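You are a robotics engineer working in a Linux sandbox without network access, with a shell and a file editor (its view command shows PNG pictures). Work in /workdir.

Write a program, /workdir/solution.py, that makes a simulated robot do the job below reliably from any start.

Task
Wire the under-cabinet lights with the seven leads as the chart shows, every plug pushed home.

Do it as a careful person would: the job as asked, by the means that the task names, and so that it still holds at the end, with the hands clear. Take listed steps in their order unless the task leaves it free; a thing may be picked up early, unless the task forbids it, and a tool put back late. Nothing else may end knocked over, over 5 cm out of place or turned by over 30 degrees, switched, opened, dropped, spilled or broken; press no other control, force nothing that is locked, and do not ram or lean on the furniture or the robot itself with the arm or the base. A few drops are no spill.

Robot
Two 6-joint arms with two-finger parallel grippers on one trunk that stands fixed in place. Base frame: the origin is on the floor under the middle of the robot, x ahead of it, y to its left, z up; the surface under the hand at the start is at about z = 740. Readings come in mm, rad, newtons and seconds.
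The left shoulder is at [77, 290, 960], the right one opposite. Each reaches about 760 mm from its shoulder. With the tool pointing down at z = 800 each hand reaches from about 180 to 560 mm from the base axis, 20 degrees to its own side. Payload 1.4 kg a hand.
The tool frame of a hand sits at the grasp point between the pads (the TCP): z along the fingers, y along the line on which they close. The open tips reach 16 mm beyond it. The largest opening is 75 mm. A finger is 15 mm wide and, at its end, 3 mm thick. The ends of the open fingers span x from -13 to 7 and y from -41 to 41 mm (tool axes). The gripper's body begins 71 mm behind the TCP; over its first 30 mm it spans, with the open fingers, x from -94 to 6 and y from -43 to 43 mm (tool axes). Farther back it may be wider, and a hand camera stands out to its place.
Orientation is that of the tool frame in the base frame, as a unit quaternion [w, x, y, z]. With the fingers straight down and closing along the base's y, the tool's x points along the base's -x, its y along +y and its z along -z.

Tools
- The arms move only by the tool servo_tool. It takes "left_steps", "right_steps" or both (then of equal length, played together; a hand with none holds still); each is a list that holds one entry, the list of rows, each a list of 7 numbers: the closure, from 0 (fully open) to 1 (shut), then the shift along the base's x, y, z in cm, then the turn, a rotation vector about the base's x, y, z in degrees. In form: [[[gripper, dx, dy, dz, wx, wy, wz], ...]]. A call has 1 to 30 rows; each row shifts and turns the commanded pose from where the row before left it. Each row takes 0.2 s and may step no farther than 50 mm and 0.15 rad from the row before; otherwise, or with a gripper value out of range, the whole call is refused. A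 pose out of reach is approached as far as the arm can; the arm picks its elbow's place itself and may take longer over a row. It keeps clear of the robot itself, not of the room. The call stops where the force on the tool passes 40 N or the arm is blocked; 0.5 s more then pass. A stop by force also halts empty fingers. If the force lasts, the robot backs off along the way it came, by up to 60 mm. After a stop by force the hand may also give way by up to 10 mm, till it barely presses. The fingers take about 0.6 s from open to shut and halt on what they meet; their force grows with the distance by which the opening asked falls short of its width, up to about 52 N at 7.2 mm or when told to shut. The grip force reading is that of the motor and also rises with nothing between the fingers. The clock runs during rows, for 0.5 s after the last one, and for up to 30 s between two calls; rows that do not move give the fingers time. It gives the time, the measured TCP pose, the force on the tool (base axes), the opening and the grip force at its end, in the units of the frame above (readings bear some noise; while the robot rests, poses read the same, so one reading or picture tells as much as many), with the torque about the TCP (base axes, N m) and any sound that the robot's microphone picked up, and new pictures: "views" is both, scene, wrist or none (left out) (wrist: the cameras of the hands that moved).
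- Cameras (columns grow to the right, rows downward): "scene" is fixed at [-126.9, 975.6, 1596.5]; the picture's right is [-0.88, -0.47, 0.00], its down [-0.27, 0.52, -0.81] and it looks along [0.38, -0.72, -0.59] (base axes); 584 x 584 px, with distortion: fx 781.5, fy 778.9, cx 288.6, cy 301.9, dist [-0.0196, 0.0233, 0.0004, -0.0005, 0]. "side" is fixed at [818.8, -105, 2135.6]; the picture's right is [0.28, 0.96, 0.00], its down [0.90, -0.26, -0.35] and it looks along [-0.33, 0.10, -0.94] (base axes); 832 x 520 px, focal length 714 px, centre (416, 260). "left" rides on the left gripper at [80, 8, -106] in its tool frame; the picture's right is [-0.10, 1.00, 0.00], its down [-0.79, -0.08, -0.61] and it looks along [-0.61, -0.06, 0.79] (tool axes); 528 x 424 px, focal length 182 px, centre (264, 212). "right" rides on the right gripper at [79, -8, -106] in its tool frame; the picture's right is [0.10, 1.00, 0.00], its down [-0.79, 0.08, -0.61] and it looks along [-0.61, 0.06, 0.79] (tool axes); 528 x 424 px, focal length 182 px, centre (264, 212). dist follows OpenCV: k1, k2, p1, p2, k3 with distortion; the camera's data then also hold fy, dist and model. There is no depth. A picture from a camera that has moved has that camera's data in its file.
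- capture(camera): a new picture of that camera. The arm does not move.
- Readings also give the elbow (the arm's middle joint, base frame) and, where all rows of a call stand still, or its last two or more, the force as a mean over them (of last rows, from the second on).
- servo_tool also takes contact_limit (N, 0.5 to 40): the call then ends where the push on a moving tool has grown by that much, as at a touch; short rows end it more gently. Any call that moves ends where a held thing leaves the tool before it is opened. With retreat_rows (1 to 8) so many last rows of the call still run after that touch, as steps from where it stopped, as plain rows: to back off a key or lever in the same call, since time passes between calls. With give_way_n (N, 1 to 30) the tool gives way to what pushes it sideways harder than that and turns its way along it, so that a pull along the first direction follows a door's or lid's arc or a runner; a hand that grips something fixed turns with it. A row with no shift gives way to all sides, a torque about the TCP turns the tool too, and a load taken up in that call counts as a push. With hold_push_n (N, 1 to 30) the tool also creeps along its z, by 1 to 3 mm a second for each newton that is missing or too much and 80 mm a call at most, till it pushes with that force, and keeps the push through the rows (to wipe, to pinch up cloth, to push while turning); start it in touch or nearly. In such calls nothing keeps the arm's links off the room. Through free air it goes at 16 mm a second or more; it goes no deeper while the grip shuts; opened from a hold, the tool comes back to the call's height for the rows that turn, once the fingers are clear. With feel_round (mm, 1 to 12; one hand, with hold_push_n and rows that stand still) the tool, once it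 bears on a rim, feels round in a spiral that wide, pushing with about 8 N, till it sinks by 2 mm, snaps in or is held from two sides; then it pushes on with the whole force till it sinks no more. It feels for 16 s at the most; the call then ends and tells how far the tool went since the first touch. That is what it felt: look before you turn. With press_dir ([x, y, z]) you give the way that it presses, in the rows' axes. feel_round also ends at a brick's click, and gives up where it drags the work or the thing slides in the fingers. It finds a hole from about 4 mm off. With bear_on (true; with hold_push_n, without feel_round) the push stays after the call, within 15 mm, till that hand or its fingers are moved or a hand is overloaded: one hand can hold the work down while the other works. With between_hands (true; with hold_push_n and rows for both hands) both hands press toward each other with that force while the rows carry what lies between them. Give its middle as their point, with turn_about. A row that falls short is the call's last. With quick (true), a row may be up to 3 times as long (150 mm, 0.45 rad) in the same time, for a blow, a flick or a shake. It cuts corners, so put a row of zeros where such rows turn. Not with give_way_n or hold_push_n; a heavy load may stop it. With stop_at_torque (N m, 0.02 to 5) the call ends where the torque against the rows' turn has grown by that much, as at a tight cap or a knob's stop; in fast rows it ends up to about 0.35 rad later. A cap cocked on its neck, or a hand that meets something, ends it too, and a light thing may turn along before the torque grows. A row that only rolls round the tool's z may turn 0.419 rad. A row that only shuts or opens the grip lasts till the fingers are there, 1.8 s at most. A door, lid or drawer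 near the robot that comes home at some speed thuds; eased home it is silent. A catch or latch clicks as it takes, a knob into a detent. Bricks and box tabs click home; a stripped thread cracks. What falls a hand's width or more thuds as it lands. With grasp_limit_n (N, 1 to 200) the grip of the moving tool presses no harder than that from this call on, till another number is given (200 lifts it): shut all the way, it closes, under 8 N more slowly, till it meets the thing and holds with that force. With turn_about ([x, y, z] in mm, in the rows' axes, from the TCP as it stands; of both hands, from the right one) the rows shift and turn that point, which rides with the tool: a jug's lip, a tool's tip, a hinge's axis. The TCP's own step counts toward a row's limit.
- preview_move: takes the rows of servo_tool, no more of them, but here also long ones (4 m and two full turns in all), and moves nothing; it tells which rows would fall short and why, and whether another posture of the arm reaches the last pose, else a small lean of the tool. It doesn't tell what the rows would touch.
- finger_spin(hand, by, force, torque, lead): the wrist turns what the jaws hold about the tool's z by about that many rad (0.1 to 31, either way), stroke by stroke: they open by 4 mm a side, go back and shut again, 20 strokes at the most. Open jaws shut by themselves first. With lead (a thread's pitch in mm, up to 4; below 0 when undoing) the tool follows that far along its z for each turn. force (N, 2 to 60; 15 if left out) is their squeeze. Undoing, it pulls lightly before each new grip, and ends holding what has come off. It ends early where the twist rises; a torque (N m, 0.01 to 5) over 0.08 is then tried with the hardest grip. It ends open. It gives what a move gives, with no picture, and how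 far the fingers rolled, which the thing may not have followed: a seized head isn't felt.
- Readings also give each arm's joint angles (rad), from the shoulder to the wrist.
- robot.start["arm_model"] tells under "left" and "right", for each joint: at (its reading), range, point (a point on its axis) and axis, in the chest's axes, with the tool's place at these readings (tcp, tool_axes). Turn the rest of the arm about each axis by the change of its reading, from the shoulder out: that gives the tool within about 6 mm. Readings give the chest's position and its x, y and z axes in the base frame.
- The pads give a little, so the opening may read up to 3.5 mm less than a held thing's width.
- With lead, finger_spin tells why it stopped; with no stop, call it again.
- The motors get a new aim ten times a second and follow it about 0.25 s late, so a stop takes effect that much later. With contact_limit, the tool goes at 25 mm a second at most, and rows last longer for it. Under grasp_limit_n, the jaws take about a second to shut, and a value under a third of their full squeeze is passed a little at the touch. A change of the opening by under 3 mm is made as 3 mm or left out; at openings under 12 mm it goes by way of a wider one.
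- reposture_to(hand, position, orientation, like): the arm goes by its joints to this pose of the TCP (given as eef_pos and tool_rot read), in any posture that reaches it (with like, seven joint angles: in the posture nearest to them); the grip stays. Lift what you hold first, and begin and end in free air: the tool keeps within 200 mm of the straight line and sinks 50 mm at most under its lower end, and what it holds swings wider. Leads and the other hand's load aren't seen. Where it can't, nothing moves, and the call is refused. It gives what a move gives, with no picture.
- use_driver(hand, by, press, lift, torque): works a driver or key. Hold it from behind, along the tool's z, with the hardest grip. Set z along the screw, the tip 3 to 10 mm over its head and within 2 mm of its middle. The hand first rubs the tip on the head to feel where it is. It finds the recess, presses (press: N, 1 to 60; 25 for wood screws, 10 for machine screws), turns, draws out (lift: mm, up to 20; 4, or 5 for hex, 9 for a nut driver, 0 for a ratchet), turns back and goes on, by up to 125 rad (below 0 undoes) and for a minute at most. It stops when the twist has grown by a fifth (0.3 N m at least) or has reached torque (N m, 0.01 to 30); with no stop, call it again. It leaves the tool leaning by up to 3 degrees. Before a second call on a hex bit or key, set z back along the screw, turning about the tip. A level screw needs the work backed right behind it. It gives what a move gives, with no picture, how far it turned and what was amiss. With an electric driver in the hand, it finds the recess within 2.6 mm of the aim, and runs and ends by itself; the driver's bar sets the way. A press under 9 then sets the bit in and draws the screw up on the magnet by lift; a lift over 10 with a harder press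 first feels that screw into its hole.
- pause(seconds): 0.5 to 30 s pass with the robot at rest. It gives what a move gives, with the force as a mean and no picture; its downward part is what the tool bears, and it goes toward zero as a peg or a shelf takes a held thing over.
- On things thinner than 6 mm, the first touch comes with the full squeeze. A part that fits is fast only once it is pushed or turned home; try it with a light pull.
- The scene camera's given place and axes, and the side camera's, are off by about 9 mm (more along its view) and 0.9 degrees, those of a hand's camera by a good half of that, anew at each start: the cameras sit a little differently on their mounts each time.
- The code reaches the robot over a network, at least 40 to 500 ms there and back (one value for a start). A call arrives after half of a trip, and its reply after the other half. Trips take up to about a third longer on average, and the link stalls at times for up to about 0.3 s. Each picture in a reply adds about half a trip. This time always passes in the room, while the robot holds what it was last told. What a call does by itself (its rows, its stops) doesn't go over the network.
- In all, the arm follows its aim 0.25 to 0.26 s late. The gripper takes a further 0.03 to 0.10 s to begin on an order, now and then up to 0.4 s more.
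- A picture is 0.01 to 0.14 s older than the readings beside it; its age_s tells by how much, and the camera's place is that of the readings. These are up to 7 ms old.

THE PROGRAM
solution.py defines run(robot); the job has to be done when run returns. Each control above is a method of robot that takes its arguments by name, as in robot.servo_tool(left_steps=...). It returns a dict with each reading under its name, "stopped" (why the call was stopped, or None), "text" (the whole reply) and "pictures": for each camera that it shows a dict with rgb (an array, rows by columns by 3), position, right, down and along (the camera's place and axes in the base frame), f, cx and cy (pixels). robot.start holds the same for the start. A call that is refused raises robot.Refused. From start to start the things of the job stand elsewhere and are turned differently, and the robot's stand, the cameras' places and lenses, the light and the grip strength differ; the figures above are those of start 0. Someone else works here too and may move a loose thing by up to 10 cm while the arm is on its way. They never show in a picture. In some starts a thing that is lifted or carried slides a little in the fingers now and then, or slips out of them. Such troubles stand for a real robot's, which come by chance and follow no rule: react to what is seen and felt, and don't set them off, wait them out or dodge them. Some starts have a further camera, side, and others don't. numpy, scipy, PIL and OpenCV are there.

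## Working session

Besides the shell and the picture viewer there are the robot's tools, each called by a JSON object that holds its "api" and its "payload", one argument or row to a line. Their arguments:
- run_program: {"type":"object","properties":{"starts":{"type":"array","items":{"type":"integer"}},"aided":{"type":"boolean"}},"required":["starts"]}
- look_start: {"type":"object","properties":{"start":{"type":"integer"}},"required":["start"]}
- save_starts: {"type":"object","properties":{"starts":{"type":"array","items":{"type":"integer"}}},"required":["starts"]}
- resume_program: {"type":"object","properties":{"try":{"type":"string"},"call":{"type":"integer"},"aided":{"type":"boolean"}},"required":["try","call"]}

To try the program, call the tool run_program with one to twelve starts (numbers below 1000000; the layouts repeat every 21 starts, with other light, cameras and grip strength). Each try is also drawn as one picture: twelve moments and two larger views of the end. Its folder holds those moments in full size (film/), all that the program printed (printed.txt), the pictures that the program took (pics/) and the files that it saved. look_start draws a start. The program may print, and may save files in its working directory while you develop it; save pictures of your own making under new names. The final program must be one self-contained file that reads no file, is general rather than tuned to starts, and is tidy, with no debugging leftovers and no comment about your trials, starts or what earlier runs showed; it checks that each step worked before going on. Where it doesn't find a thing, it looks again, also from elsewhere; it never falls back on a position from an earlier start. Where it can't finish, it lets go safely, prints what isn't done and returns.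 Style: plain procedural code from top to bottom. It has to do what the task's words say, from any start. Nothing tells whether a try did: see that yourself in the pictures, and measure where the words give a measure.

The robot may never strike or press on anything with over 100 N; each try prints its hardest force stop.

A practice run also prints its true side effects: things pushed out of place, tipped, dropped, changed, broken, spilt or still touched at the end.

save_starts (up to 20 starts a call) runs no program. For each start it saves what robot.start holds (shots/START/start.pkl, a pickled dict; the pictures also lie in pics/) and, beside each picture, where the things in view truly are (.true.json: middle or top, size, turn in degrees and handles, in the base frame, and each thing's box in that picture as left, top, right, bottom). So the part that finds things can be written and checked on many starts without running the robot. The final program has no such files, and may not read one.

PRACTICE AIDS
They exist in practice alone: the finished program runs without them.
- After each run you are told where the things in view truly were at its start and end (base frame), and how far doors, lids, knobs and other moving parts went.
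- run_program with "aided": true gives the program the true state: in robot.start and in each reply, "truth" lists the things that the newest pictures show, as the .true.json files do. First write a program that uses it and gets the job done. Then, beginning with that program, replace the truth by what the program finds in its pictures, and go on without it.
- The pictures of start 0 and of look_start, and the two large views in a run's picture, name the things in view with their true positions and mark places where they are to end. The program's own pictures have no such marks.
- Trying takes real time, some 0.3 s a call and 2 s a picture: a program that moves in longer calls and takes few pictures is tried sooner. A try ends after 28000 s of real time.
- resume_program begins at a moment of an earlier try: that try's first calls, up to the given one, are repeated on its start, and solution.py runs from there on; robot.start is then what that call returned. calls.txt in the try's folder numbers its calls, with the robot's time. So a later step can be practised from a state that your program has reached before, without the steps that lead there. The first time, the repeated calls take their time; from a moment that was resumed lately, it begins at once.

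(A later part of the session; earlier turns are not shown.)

{"api": "run_program", "payload": {
  "starts": [11,5],
  "aided": true
}}

```text
start 11: the program ran to its end; ended at 148 s after 77 calls; force stops 0; side effects: none; picture: runs/011_start11/film.png
truly, at the start (base frame, mm): white lead middle [303.0, 254.0, 743.0]; white plug middle [379.0, 325.0, 747.0], turned -64.0 degrees; white plug middle [406.0, 271.0, 747.0], turned -63.0 degrees; white lead middle [242.0, 177.0, 744.0]; white plug middle [345.0, 203.0, 747.0], turned -92.0 degrees; white plug middle [343.0, 146.0, 747.0], turned -92.0 degrees; blue lead middle [343.0, 123.0, 743.0]; blue plug middle [448.0, 157.0, 747.0], turned -88.0 degrees; blue plug middle [450.0, 97.0, 747.0], turned -88.0 degrees; white lead middle [266.0, -60.0, 743.0]; white plug middle [349.0, 3.0, 747.0], turned -68.0 degrees; white plug middle [370.0, -51.0, 747.0], turned -71.0 degrees; white lead middle [262.0, -106.0, 745.0]; white plug middle [369.0, -112.0, 747.0], turned -108.0 degrees; white plug middle [347.0, -168.0, 747.0], turned -110.0 degrees; black lead middle [356.0, -289.0, 743.0]
truly, at the end (base frame, mm): white lead middle [402.0, 311.0, 761.0]; white plug middle [495.0, 380.0, 782.0], turned -89.0 degrees; white plug middle [496.0, 243.0, 781.0], turned -89.0 degrees; white lead middle [243.0, 182.0, 743.0]; white plug middle [345.0, 204.0, 747.0], turned -97.0 degrees; white plug middle [343.0, 146.0, 747.0], turned -92.0 degrees; blue lead middle [343.0, 123.0, 743.0]; blue plug middle [448.0, 157.0, 747.0], turned -88.0 degrees; blue plug middle [450.0, 97.0, 747.0], turned -88.0 degrees; white lead middle [266.0, -60.0, 743.0]; white plug middle [349.0, 3.0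, 747.0], turned -68.0 degrees; white plug middle [370.0, -51.0, 747.0], turned -71.0 degrees; white lead middle [262.0, -106.0, 745.0]; white plug middle [369.0, -112.0, 747.0], turned -108.0 degrees; white plug middle [347.0, -168.0, 747.0], turned -110.0 degrees; black lead middle [356.0, -289.0, 743.0]
taken 3 scenes 3 real 187

start 5: the program ran to its end; ended at 171 s after 98 calls; force stops 0; side effects: none; picture: runs/011_start5/film.png
truly, at the start (base frame, mm): white lead middle [298.0, 297.0, 743.0]; white plug middle [402.0, 286.0, 747.0], turned -113.0 degrees; white plug middle [379.0, 231.0, 747.0], turned -113.0 degrees; white lead middle [352.0, 158.0, 743.0]; white plug middle [458.0, 151.0, 747.0], turned -110.0 degrees; white plug middle [437.0, 95.0, 747.0], turned -110.0 degrees; blue lead middle [368.0, 10.0, 743.0]; blue plug middle [477.0, 24.0, 747.0], turned -99.0 degrees; blue plug middle [468.0, -35.0, 747.0], turned -99.0 degrees; white lead middle [380.0, -97.0, 743.0]; white plug middle [483.0, -77.0, 747.0], turned -96.0 degrees; white plug middle [477.0, -137.0, 747.0], turned -96.0 degrees; white lead middle [300.0, -172.0, 743.0]; white plug middle [386.0, -110.0, 747.0], turned -70.0 degrees; white plug middle [406.0, -166.0, 747.0], turned -71.0 degrees; black lead middle [288.0, -334.0, 743.0]
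truly, at the end (base frame, mm): white lead middle [452.0, 262.0, 761.0]; white plug middle [546.0, 330.0, 782.0], turned -90.0 degrees; white plug middle [547.0, 193.0, 782.0], turned -90.0 degrees; white lead middle [352.0, 158.0, 743.0]; white plug middle [458.0, 151.0, 747.0], turned -110.0 degrees; white plug middle [437.0, 95.0, 747.0], turned -110.0 degrees; blue lead middle [368.0, 10.0, 743.0]; blue plug middle [477.0, 24.0, 747.0], turned -99.0 degrees; blue plug middle [468.0, -35.0, 747.0], turned -99.0 degrees; white lead middle [380.0, -97.0, 743.0]; white plug middle [483.0, -77.0, 747.0], turned -96.0 degrees; white plug middle [477.0, -137.0, 747.0], turned -96.0 degrees; white lead middle [300.0, -172.0, 743.0]; white plug middle [386.0, -110.0, 747.0], turned -70.0 degrees; white plug middle [406.0, -166.0, 747.0], turned -71.0 degrees; black lead middle [288.0, -334.0, 743.0]
taken 3 scenes 3 real 222
```

```bash
cd /workdir; cat runs/011_start11/log.txt runs/011_start5/log.txt | cut -c1-260
```

```text
[11 24s] SCENE 1  whi (-139,-56,7 19d s1.44 t0.62)-(-161,-1,7 23d s1.40 t0.50) c19 m4 | whi (-142,-117,7 -18d s1.37 t0.52)-(-163,-172,7 -20d s1.32 t0.52) c18 m4 | bla (-56,-247,6 10d s1.31 t0.33)-(-61,92,6 2d s0.92 t0.15) c110 m999
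[11 24s] JOB white (-130,320,7 26d s1.44 t0.33) -> 1 IN
[12 30s]     fit share 0.76 moved [-0.1, 0.1, -0.1, -0.5, 0.0, 0.4] [-130.1, 320.2, 6.6] ypr [26.0, -0.4, 0.0] truth [-110.9, 318.0, 7.0] (26.0, 90)
[16 34s]     settled 1.0 [-0.4, -0.2, -1.0]
[17 36s]   take left {'tilt': 35.0, 'flip': 0.0, 'shift': 0.0, 'height': 3.0, 'gap': 27.0, 'room': 4.0, 'worth': 4.0} gap 13.1 [-3.1, -0.0, -3.9] ang 35.4
[18 38s]     fit share 0.73 moved [0.2, 0.1, 0.1, -0.0, -0.3, -0.0] [-86.8, 374.1, 69.1] ypr [0.0, -24.5, 0.2] truth [-68.1, 371.9, 70.0] (1.0, 66)
[22 42s]     settled 0.5 [0.1, 0.4, 0.3]
[23 44s]     touch pin [2.5, 0.3, -0.0] ypr [0.3, -0.8, -0.2] F [-2.5, 0.8, 0.8] gap 13.1
[24 47s]     press 11.5 -2.5 pin [4.2, 2.6, 0.0] ypr [0.0, 0.4, 0.3] F [3.9, -0.2, -2.8] gap 13.1
[25 50s]   !  heard: snap
[25 50s]     press 16.0 0.0 pin [8.9, 1.6, -0.2] ypr [0.0, 0.7, 0.2] F [-2.5, -1.0, 3.4] gap 13.1
[26 52s]     press -2 -4 pin [7.6, 2.4, -0.7] ypr [-0.1, -0.0, 0.3] F [2.1, 0.3, 2.6] gap 13.1
[27 52s]     press 0 0 pin [9.2, 0.4, 0.2] ypr [-0.2, 0.4, 0.2] F [-2.3, -0.6, 3.3] gap 13.1
[29 54s]   plug_in 1 IN ok
[35 68s] SCENE 2  whi (-95,271,7 -37d s1.26 t0.52)-1 IN c18 m234
[35 68s] JOB white (-95,271,7 -37d s1.26 t0.52) -> 2 OUT
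[36 75s]     fit share 0.71 moved [0.4, 0.1, -0.0, 0.7, -0.2, -1.3] [-94.4, 271.5, 6.9] ypr [-38.0, -0.6, -0.3] truth [-74.8, 269.4, 7.0] (-37.0, 90)
[40 78s]     settled 0.8 [-0.0, 0.7, -0.5]
[41 80s]   take left {'tilt': 35.0, 'flip': 0.0, 'shift': 0.0, 'height': 3.0, 'gap': 27.0, 'room': 4.0, 'worth': 4.0} gap 13.1 [-2.0, -0.0, -3.6] ang 35.6
[42 83s]     fit share 0.77 moved [0.4, 0.2, -0.1, -0.0, 0.3, -0.1] [-85.4, 239.2, 67.0] ypr [-0.4, -25.0, -0.0] truth [-65.9, 237.3, 67.0] (0.0, 66)
[46 87s]     settled 0.8 [-0.1, -0.0, -0.8]
[47 89s]     touch pin [1.6, 0.5, 0.4] ypr [-0.1, -0.4, -0.1] F [-4.5, 0.1, 3.6] gap 13.1
[48 92s]     press 11.5 -2.5 pin [2.3, -1.4, 0.1] ypr [-0.2, 0.1, -0.1] F [1.5, 0.3, 1.4] gap 13.1
[49 95s]     press 16.0 0.0 pin [3.9, -0.8, 0.2] ypr [-0.3, -0.0, -0.2] F [-0.3, 0.2, 2.2] gap 13.1
[50 98s]     press 20.0 0.0 pin [4.9, -0.7, 0.5] ypr [-0.3, -0.4, -0.1] F [-1.0, -0.5, 0.3] gap 13.1
[51 102s]   !  heard: snap
[51 102s]     press 24.0 0.0 pin [8.6, -0.8, 0.8] ypr [-0.3, 0.7, -0.2] F [-0.9, 0.2, 1.7] gap 13.1
[52 104s]     press -2 -4 pin [7.5, -1.1, -0.1] ypr [-0.4, 0.3, -0.1] F [2.5, 0.4, 1.9] gap 13.1
[53 105s]     press 0 0 pin [8.6, -1.1, 0.6] ypr [-0.1, 0.6, -0.2] F [-1.1, 0.2, -1.0] gap 13.1
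[55 106s]   plug_in 2 OUT ok
[61 119s] SCENE 3  
[61 119s] JOB white (-72,-457,7 -22d s1.23 t0.31) -> 4 OUT
[62 126s]     fit share 0.90 moved [-0.5, -0.1, 0.2, -1.3, 0.1, -2.7] [-72.8, -456.9, 7.1] ypr [-24.7, 1.8, -1.6] 
[65 129s]     settled 0.8 [-0.4, 0.7, 0.2]
[66 130s]   take right {'tilt': 35.0, 'flip': 0.0, 'shift': 0.0, 'height': 3.0, 'gap': 27.0, 'room': 4.0, 'worth': 4.0} gap 13.1 [-3.6, -0.0, -2.7] ang 33.2
[67 133s]     fit share 0.45 moved [0.4, -0.1, -0.1, 0.0, 0.9, 0.1] [-84.2, -368.8, 68.9] ypr [-0.3, -25.8, -0.2] 
[70 136s]     settled 0.3 [0.1, 0.2, -0.2]
[71 138s]     touch pin [2.2, 0.3, 1.2] ypr [-0.2, -0.7, 0.2] F [-4.5, -1.0, 1.7] gap 13.1
[72 141s]     press 11.5 -2.5 pin [4.4, -1.6, 1.0] ypr [-0.3, 0.4, -0.2] F [0.8, 0.0, 0.9] gap 13.1
[73 144s]   !  heard: snap
[73 144s]     press 16.0 0.0 pin [8.9, -1.0, 1.1] ypr [-0.6, 0.3, 0.1] F [-1.3, 1.1, 2.7] gap 13.1
[74 145s]     press -2 -4 pin [7.9, -0.2, 0.6] ypr [-0.5, -0.3, -0.1] F [2.1, -1.0, 1.5] gap 13.1
[75 146s]     press 0 0 pin [9.2, 0.0, 1.7] ypr [-0.3, -0.1, 0.1] F [0.4, -1.1, 0.5] gap 13.1
[77 148s]   plug_in 4 OUT ok
[11 23s] SCENE 1  bla (-167,-264,7 -2d s1.42 t0.57)-(-169,-324,6 -2d s1.29 t0.33) c110 m999
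[11 23s] JOB white (-158,331,7 -23d s1.31 t0.55) -> 1 IN
[12 30s]     fit share 0.75 moved [0.4, 0.5, 0.0, -0.6, -0.0, -0.3] [-157.6, 331.9, 7.5] ypr [-23.2, -0.2, -0.4] truth [-146.6, 329.6, 7.0] (-23.0, 90)
[15 32s]     settled 0.3 [-0.1, -0.3, 0.2]
[16 34s]   take left {'tilt': 35.0, 'flip': 0.0, 'shift': 0.0, 'height': 3.0, 'gap': 27.0, 'room': 4.0, 'worth': 4.0} gap 12.9 [-1.4, 0.0, -3.3] ang 35.5
[17 36s]     fit share 0.57 moved [0.3, -0.0, 0.2, -0.0, -0.0, -0.0] [-84.7, 375.6, 69.3] ypr [-0.3, -24.9, -0.1] truth [-73.4, 373.4, 69.0] (0.0, 65)
[22 41s]     settled 1.2 [-0.8, -0.1, -0.9]
[23 43s]     touch pin [0.6, -0.4, -0.9] ypr [-0.3, -0.9, -0.2] F [-2.9, 0.1, 1.3] gap 12.9
[24 45s]     press 11.5 -2.5 pin [2.4, 1.4, 0.6] ypr [-0.1, -0.1, 0.0] F [3.1, 1.5, 1.3] gap 12.9
[25 48s]     press 16.0 0.0 pin [6.7, 0.3, 1.2] ypr [0.0, -0.4, 0.1] F [0.2, 0.8, 1.4] gap 12.9
[26 52s]   !  heard: snap
[26 52s]     press 20.0 0.0 pin [8.8, 0.8, 0.9] ypr [0.2, 0.2, 0.0] F [-2.3, -0.4, 2.8] gap 12.9
[27 53s]     press -2 -4 pin [7.5, 1.8, 0.5] ypr [0.2, -0.4, 0.0] F [1.8, -0.5, 1.2] gap 12.9
[28 54s]     press 0 0 pin [8.5, 0.7, 1.3] ypr [0.2, 0.0, -0.1] F [1.6, 0.5, 0.9] gap 12.9
[30 56s]   plug_in 1 IN ok
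[36 69s] SCENE 2  whi (-170,271,7 -75d s1.23 t0.29)-1 IN c18 m190 | bla (-169,-324,6 -2d s1.37 t0.24)-(-166,-263,6 -2d s1.09 t0.61) c110 m999
[36 69s] JOB white (-170,271,7 -75d s1.23 t0.29) -> 2 OUT
[37 76s]     fit share 0.86 moved [0.3, -0.4, 0.1, 0.2, -0.2, 0.3] [-170.0, 271.1, 7.3] ypr [-74.6, 0.6, -2.1] truth [-159.2, 268.5, 7.0] (-74.0, 90)
[40 79s]     settled 0.9 [-0.7, 0.4, 0.5]
[41 80s]   take left {'tilt': 35.0, 'flip': 0.0, 'shift': 0.0, 'height': 3.0, 'gap': 27.0, 'room': 4.0, 'worth': 4.0} gap 13.2 [-2.1, 0.0, -3.1] ang 34.6
[42 84s]     fit share 0.69 moved [0.7, 0.3, 0.1, -0.1, -0.5, -0.2] [-84.6, 241.4, 69.1] ypr [-0.1, -24.4, 0.1] truth [-74.2, 239.5, 68.0] (0.0, 65)
[47 89s]     settled 0.6 [0.3, -0.2, -0.4]
[48 91s]     touch pin [-0.8, 1.3, -4.7] ypr [0.2, -1.3, 0.3] F [-1.3, 0.9, 0.0] gap 12.9
[49 93s]     press 11.5 -2.5 pin [-15.1, 2.4, -11.2] ypr [-0.4, -4.0, 1.0] F [-0.1, 0.2, 0.8] gap 12.9
[49 93s]   MISSED
[51 96s]     fit share 0.67 moved [-0.2, -0.4, -0.0, 0.1, 1.1, 0.1] [-84.2, 239.2, 70.1] ypr [0.2, -26.0, 0.3] truth [-73.3, 237.5, 69.0] (0.0, 64)
[56 101s]     settled 0.9 [0.7, 0.1, 0.6]
[57 102s]     touch pin [0.9, 0.7, 1.2] ypr [0.1, -1.1, 0.4] F [-1.7, -0.3, 2.6] gap 12.9
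[58 105s]     press 11.5 -2.5 pin [3.1, -0.7, 1.1] ypr [-0.2, -0.3, 0.0] F [2.7, 0.0, -2.0] gap 12.9
[59 108s]   !  heard: snap
[59 108s]     press 20.0 0.0 pin [8.4, 0.5, 1.1] ypr [-0.1, -0.2, -0.0] F [-2.1, -0.3, 3.1] gap 12.9
[60 110s]     press -2 -4 pin [6.8, -1.4, 0.5] ypr [-0.4, -0.4, -0.1] F [3.3, -0.7, 0.9] gap 12.9
[61 111s]     press 0 0 pin [8.4, -0.3, 1.6] ypr [0.0, -0.1, 0.1] F [1.3, -0.4, 1.1] gap 12.9
[63 112s]   plug_in 2 OUT ok
[69 125s] SCENE 3  bla (-167,-264,7 -2d s1.33 t0.57)-(-169,-324,6 -2d s1.23 t0.55) c110 m999
[69 125s] JOB white (-75,-381,7 -31d s1.42 t0.55) -> 5 IN
[70 131s]     fit share 0.92 moved [-0.7, -0.0, 0.2, -0.9, 0.1, -2.2] [-75.7, -381.0, 7.4] ypr [-32.9, 0.7, -1.6] 
[74 135s]     settled 1.2 [0.8, -0.4, 0.9]
[75 136s]   take right {'tilt': 35.0, 'flip': 0.0, 'shift': 0.0, 'height': 3.0, 'gap': 27.0, 'room': 4.0, 'worth': 4.0} gap 12.9 [-1.0, -0.0, -3.1] ang 34.7
[76 138s]     fit share 0.76 moved [-0.1, 0.3, 0.4, -0.0, -0.9, -0.2] [-86.9, -424.4, 68.0] ypr [-0.2, -23.7, -0.3] 
[80 143s]     settled 0.4 [0.2, 0.2, 0.3]
[81 144s]     touch pin [-1.0, 0.2, -4.3] ypr [-0.1, -1.7, 0.1] F [-2.0, 0.5, 0.3] gap 12.9
[82 147s]     press 11.5 -2.5 pin [-14.2, 2.2, -11.2] ypr [-0.3, -3.8, 0.8] F [-0.3, 0.5, -0.1] gap 12.9
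[82 147s]   MISSED
[84 149s]     fit share 0.62 moved [0.2, -0.0, 0.0, -0.0, 0.0, 0.1] [-86.0, -426.0, 67.6] ypr [0.0, -24.9, 0.5] 
[89 154s]     settled 0.8 [-0.2, -0.8, -0.1]
[90 156s]     touch pin [-0.6, 0.9, -0.9] ypr [-0.0, -1.3, 0.4] F [-2.2, -0.5, 1.4] gap 12.9
[91 158s]     press 11.5 -2.5 pin [1.4, -1.7, 1.8] ypr [-0.1, 0.3, 0.2] F [1.8, -0.6, 3.1] gap 12.9
[92 162s]     press 20.0 0.0 pin [4.1, -0.6, 2.5] ypr [-0.1, -0.0, 0.5] F [-0.2, -0.6, 2.9] gap 12.9
[93 165s]   ! stopped in row 11 (right hand): the arm was blocked; the commanded pose is now the measured one
[93 165s]     press 24.0 0.0 pin [5.6, 0.1, 2.4] ypr [0.2, -0.3, 0.0] F [1.0, 0.0, -3.5] gap 12.9
[94 167s]   ! stopped in row 10 (right hand): the arm was blocked (hand on something outside); the commanded pose is now the measured one heard: snap
[94 167s]     press 28.0 0.0 pin [7.0, 0.4, 2.4] ypr [0.1, -0.8, -0.3] F [-0.3, -0.2, -2.2] gap 12.9
[95 168s]     press -2 -4 pin [5.5, -2.0, 1.6] ypr [-0.1, 0.5, -0.1] F [1.7, 0.3, -0.1] gap 12.9
[96 169s]     press 0 0 pin [7.2, -0.0, 2.4] ypr [0.3, 0.7, -0.1] F [-1.6, -1.2, 0.8] gap 12.9
[98 171s]   plug_in 5 IN ok
```

```bash
cd /workdir; ls; wc -l src/*.py; cat build.py trace_.py
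```

```text
__pycache__
bfit.pkl
bfit.py
bfit2.pkl
build.py
dev.py
exp.py
kfit.py
kfit2.py
kin.py
lib0.py
mont.py
pfit.py
pics
runs
sfm.py
shots
solution.py
src
start0
t1.py
t2.py
t3.py
t4.py
t5.py
t6.py
t7.py
t8.py
t9.py
trace_.py
v
  238 src/a_core.py
  268 src/b_batten.py
  112 src/c_motion.py
  328 src/d_leads.py
  193 src/e_handling.py
  160 src/f_plan.py
 1299 total
import glob,sys
def text(upto='z'): return ''.join(open(f).read() for f in sorted(glob.glob('/workdir/src/*.py')) if f.split('/')[-1][0]<=upto)
def module(upto='z'):
    import types; m=types.ModuleType('sol'); src=text(upto); open('/tmp/sol_dev.py','w').write(src); exec(compile(src,'/tmp/sol_dev.py','exec'),m.__dict__); return m
"""dev harness: wraps functions of the built module, logs to log.txt, saves scenes and states"""
from dev import *
import functools, traceback
LOG=None; ROB=None; N=[0]; OPT={'limit':99,'base':0}
def log(*a):
    global LOG
    if LOG is None: LOG=open('log.txt','w')
    print(f"[{ROB.n+OPT['base']} {ROB.t:.0f}s]",*a,file=LOG,flush=True)
def r1(x): return np.round(np.asarray(x,float),1).tolist()
def wrapf(name,after=None,before=None):
    f=getattr(S,name)
    def g(*a,**k):
        if before: before(*a,**k)
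        r=f(*a,**k)
        if after: after(r,*a,**k)
        return r
    setattr(S,name,g)
def draw_scene(scene,path,views=None):
    vol=scene['volume']; top=(vol*(1-LEVELS/150)[:,None,None,None]).max(0); im=np.clip(top@np.array([[255,255,255],[255,90,0],[0,0,255.]]),0,255)*.7
    im=cv2.resize(im.astype(np.uint8),None,fx=2,fy=2); px=lambda p:np.rint(cells_of(p)*2+.5).astype(np.int32)
    for k,l in enumerate(scene['leads']):
        col=(90,90,90) if all(p['socket'] for p in l['plugs']) else [(0,255,0),(0,255,255),(255,0,255),(255,255,0),(0,128,255)][k%5]
        if l['path'] is not None: cv2.polylines(im,[px(l['path'])],False,col,1)
        for p in l['plugs']: cv2.circle(im,tuple(px(p['pose'][:3,3]).tolist()),4,col,-1)
    for p in scene['plugs']: cv2.line(im,*map(tuple,px(carry_points(p['pose'],[(0,0,0),(22,0,0)])).tolist()),(0,0,255),2)
    cv2.imwrite(path,im[::-1,::-1][:,40:-40])
def pl(p): return f"{p['socket']}" if p['socket'] else f"({p['pose'][0,3]:.0f},{p['pose'][1,3]:.0f},{p['pose'][2,3]:.0f} {yaw_of(p['pose'][:3,0]):.0f}d s{p['score']:.2f} t{p['tail']:.2f})"
class Stop(Exception): pass
class Rob(Rec):
    t=0
    def __getattr__(s,k):
        f=getattr(s.r,k)
        def g(**a):
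            r=f(**a); s.n+=1; s.last=r; s.t=r.get('t',s.t)
            ex=[l for l in r['text'].split('\n') if not l.startswith(('left','right','chest','t:','stops so','stopped')) and l]
            if r.get('stopped') or ex: log('  !',r.get('stopped') or '',*ex)
            return r
        return g
def truth_near(place):
    if 'truth' not in ROB.last: return ''
    off=(ARM['left']['errors'][:2]+ARM['right']['errors'][:2])/2; off=OPT.get('off',off)
    T=[(np.array(t['centre'])+np.r_[off,-740],t['yaw']+90,t['tilt']) for t in ROB.last['truth'] if 'plug' in t['name']]
    if not T: return ''
    t=min(T,key=lambda t:np.linalg.norm(t[0]-place)); return f'truth {r1(t[0])} {t[1:]}' if np.linalg.norm(t[0]-place)<40 else ''
def desc(M): return f"{r1(M[:3,3])} ypr {r1(Rotation.from_matrix(M[:3,:3]).as_euler('ZYX',degrees=True)*[1,-1,1])}"
def inhand(held): return f"{r1(held[:3,3])} ang {np.degrees(np.arctan2(held[2,0],-held[0,0])):.1f}"
def install(robot):
    global ROB; ROB=Rob(robot); ROB.last=robot.start
    def b_survey(robot,turn):
        pickle.dump((ARM,dict(TAKEN),dict(S.NEEDED),OPT.get('leads',())),open(f"state{ROB.n+OPT['base']}.pkl",'wb'))
        if N[0]>=OPT['limit']: raise Stop
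    def a_scene(scene,views,earlier):
        N[0]+=1; OPT['leads']=scene['leads']; draw_scene(scene,f'scene{N[0]:02}.png')
        pickle.dump(([{k:(cv2.imencode('.png',np.rint(x).astype(np.uint8))[1] if k=='image' else x) for k,x in v.items() if k in('hand','image','gap','camera')} for v in views],dict(TAKEN),earlier,{h:{k:x for k,x in ARM[h].items() if k!='sightings'} for h in HANDS}),open(f'scene{N[0]:02}.pkl','wb'))
        log(f'SCENE {N[0]}',''.join(c[:3]+'? ' for c in COLOURS if not scene['complete'][c]),' | '.join(f"{l['colour'][:3]} {pl(l['plugs'][0])}-{pl(l['plugs'][1])} c{l['cost']:.0f} m{min(l['margin'],999):.0f}" for l in scene['leads'] if sum(bool(p['socket']) for p in l['plugs'])==1 or l['cost']>60 or l['margin']<25))
    wrapf('survey',before=b_survey); wrapf('read_scene',a_scene)
    wrapf('work_on',before=lambda robot,scene,plug,partner,socket:log('JOB',plug['colour'],pl(plug),'->',socket))
    wrapf('detour',lambda r,*a:log('  detour',r and (r[0],desc(r[2]))))
    def a_fit(r,views,guess,spread,colour,*a):
        if a: log('    fit share %.2f'%r[1],'moved',r1(offset(r[0],guess)*[1,1,1,57,57,57]),desc(r[0]),truth_near(r[0][:3,3]))
    wrapf('fit_plug',a_fit)
    wrapf('take_up',lambda r,robot,hand,plug,grip:log('  take',hand,{k:round(float(v),1) for k,v in grip.items()},'gap',ARM[hand]['gap'],'FAILED' if r is None else inhand(r)))
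    def b_start(robot,hand,held,colour,socket,aside): OPT['pin']=(held,colour,socket)
    def pin(hand):
        held,colour,socket=OPT['pin']; M=tips(hand)@held; return f"pin {r1(carry_points(M,[PIN_END[colour],0,0])-[0,SOCKETS[socket],SOCKET_Z])} ypr {r1(Rotation.from_matrix(M[:3,:3]).as_euler('ZYX',degrees=True)*[1,-1,1])} F {r1(ARM[hand]['force'])} gap {ARM[hand]['gap']}"
    def b_press(robot,hand,target,forces):
        if max(forces)==11.5: log('    touch',pin(hand))
    wrapf('press',lambda r,robot,hand,target,forces:log('    press',max(forces),min(forces),pin(hand)),b_press)
    wrapf('settle',lambda r,robot,hand,target,within,tries:log('    settled %.1f'%r,r1(offset(tips(hand),target)[:3])) if within<1.3 else None)
    wrapf('start_pin',lambda r,*a:log('  MISSED') if r is None else None,b_start)
    wrapf('plug_in',lambda r,robot,hand,held,colour,socket:log('  plug_in',socket,'ok' if r else 'FAILED'))
    return ROB
def go(robot,limit=99,state=None):
    OPT['limit']=limit; rob=install(robot); t=time.time()
    try:
        if state:
            OPT['base']=int(state.split('state')[-1][:-4]); a,tk,nd,leads=pickle.load(open(state,'rb')); ARM.update(a); TAKEN.update(tk); S.NEEDED.update(nd); S.wire_up(rob,leads)
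        else: S.run(rob)
    except Stop: pass
    except Exception: log(traceback.format_exc()); print(traceback.format_exc()[-600:])
    print('taken',len(TAKEN),'scenes',N[0],'real %.0f'%(time.time()-t))
```

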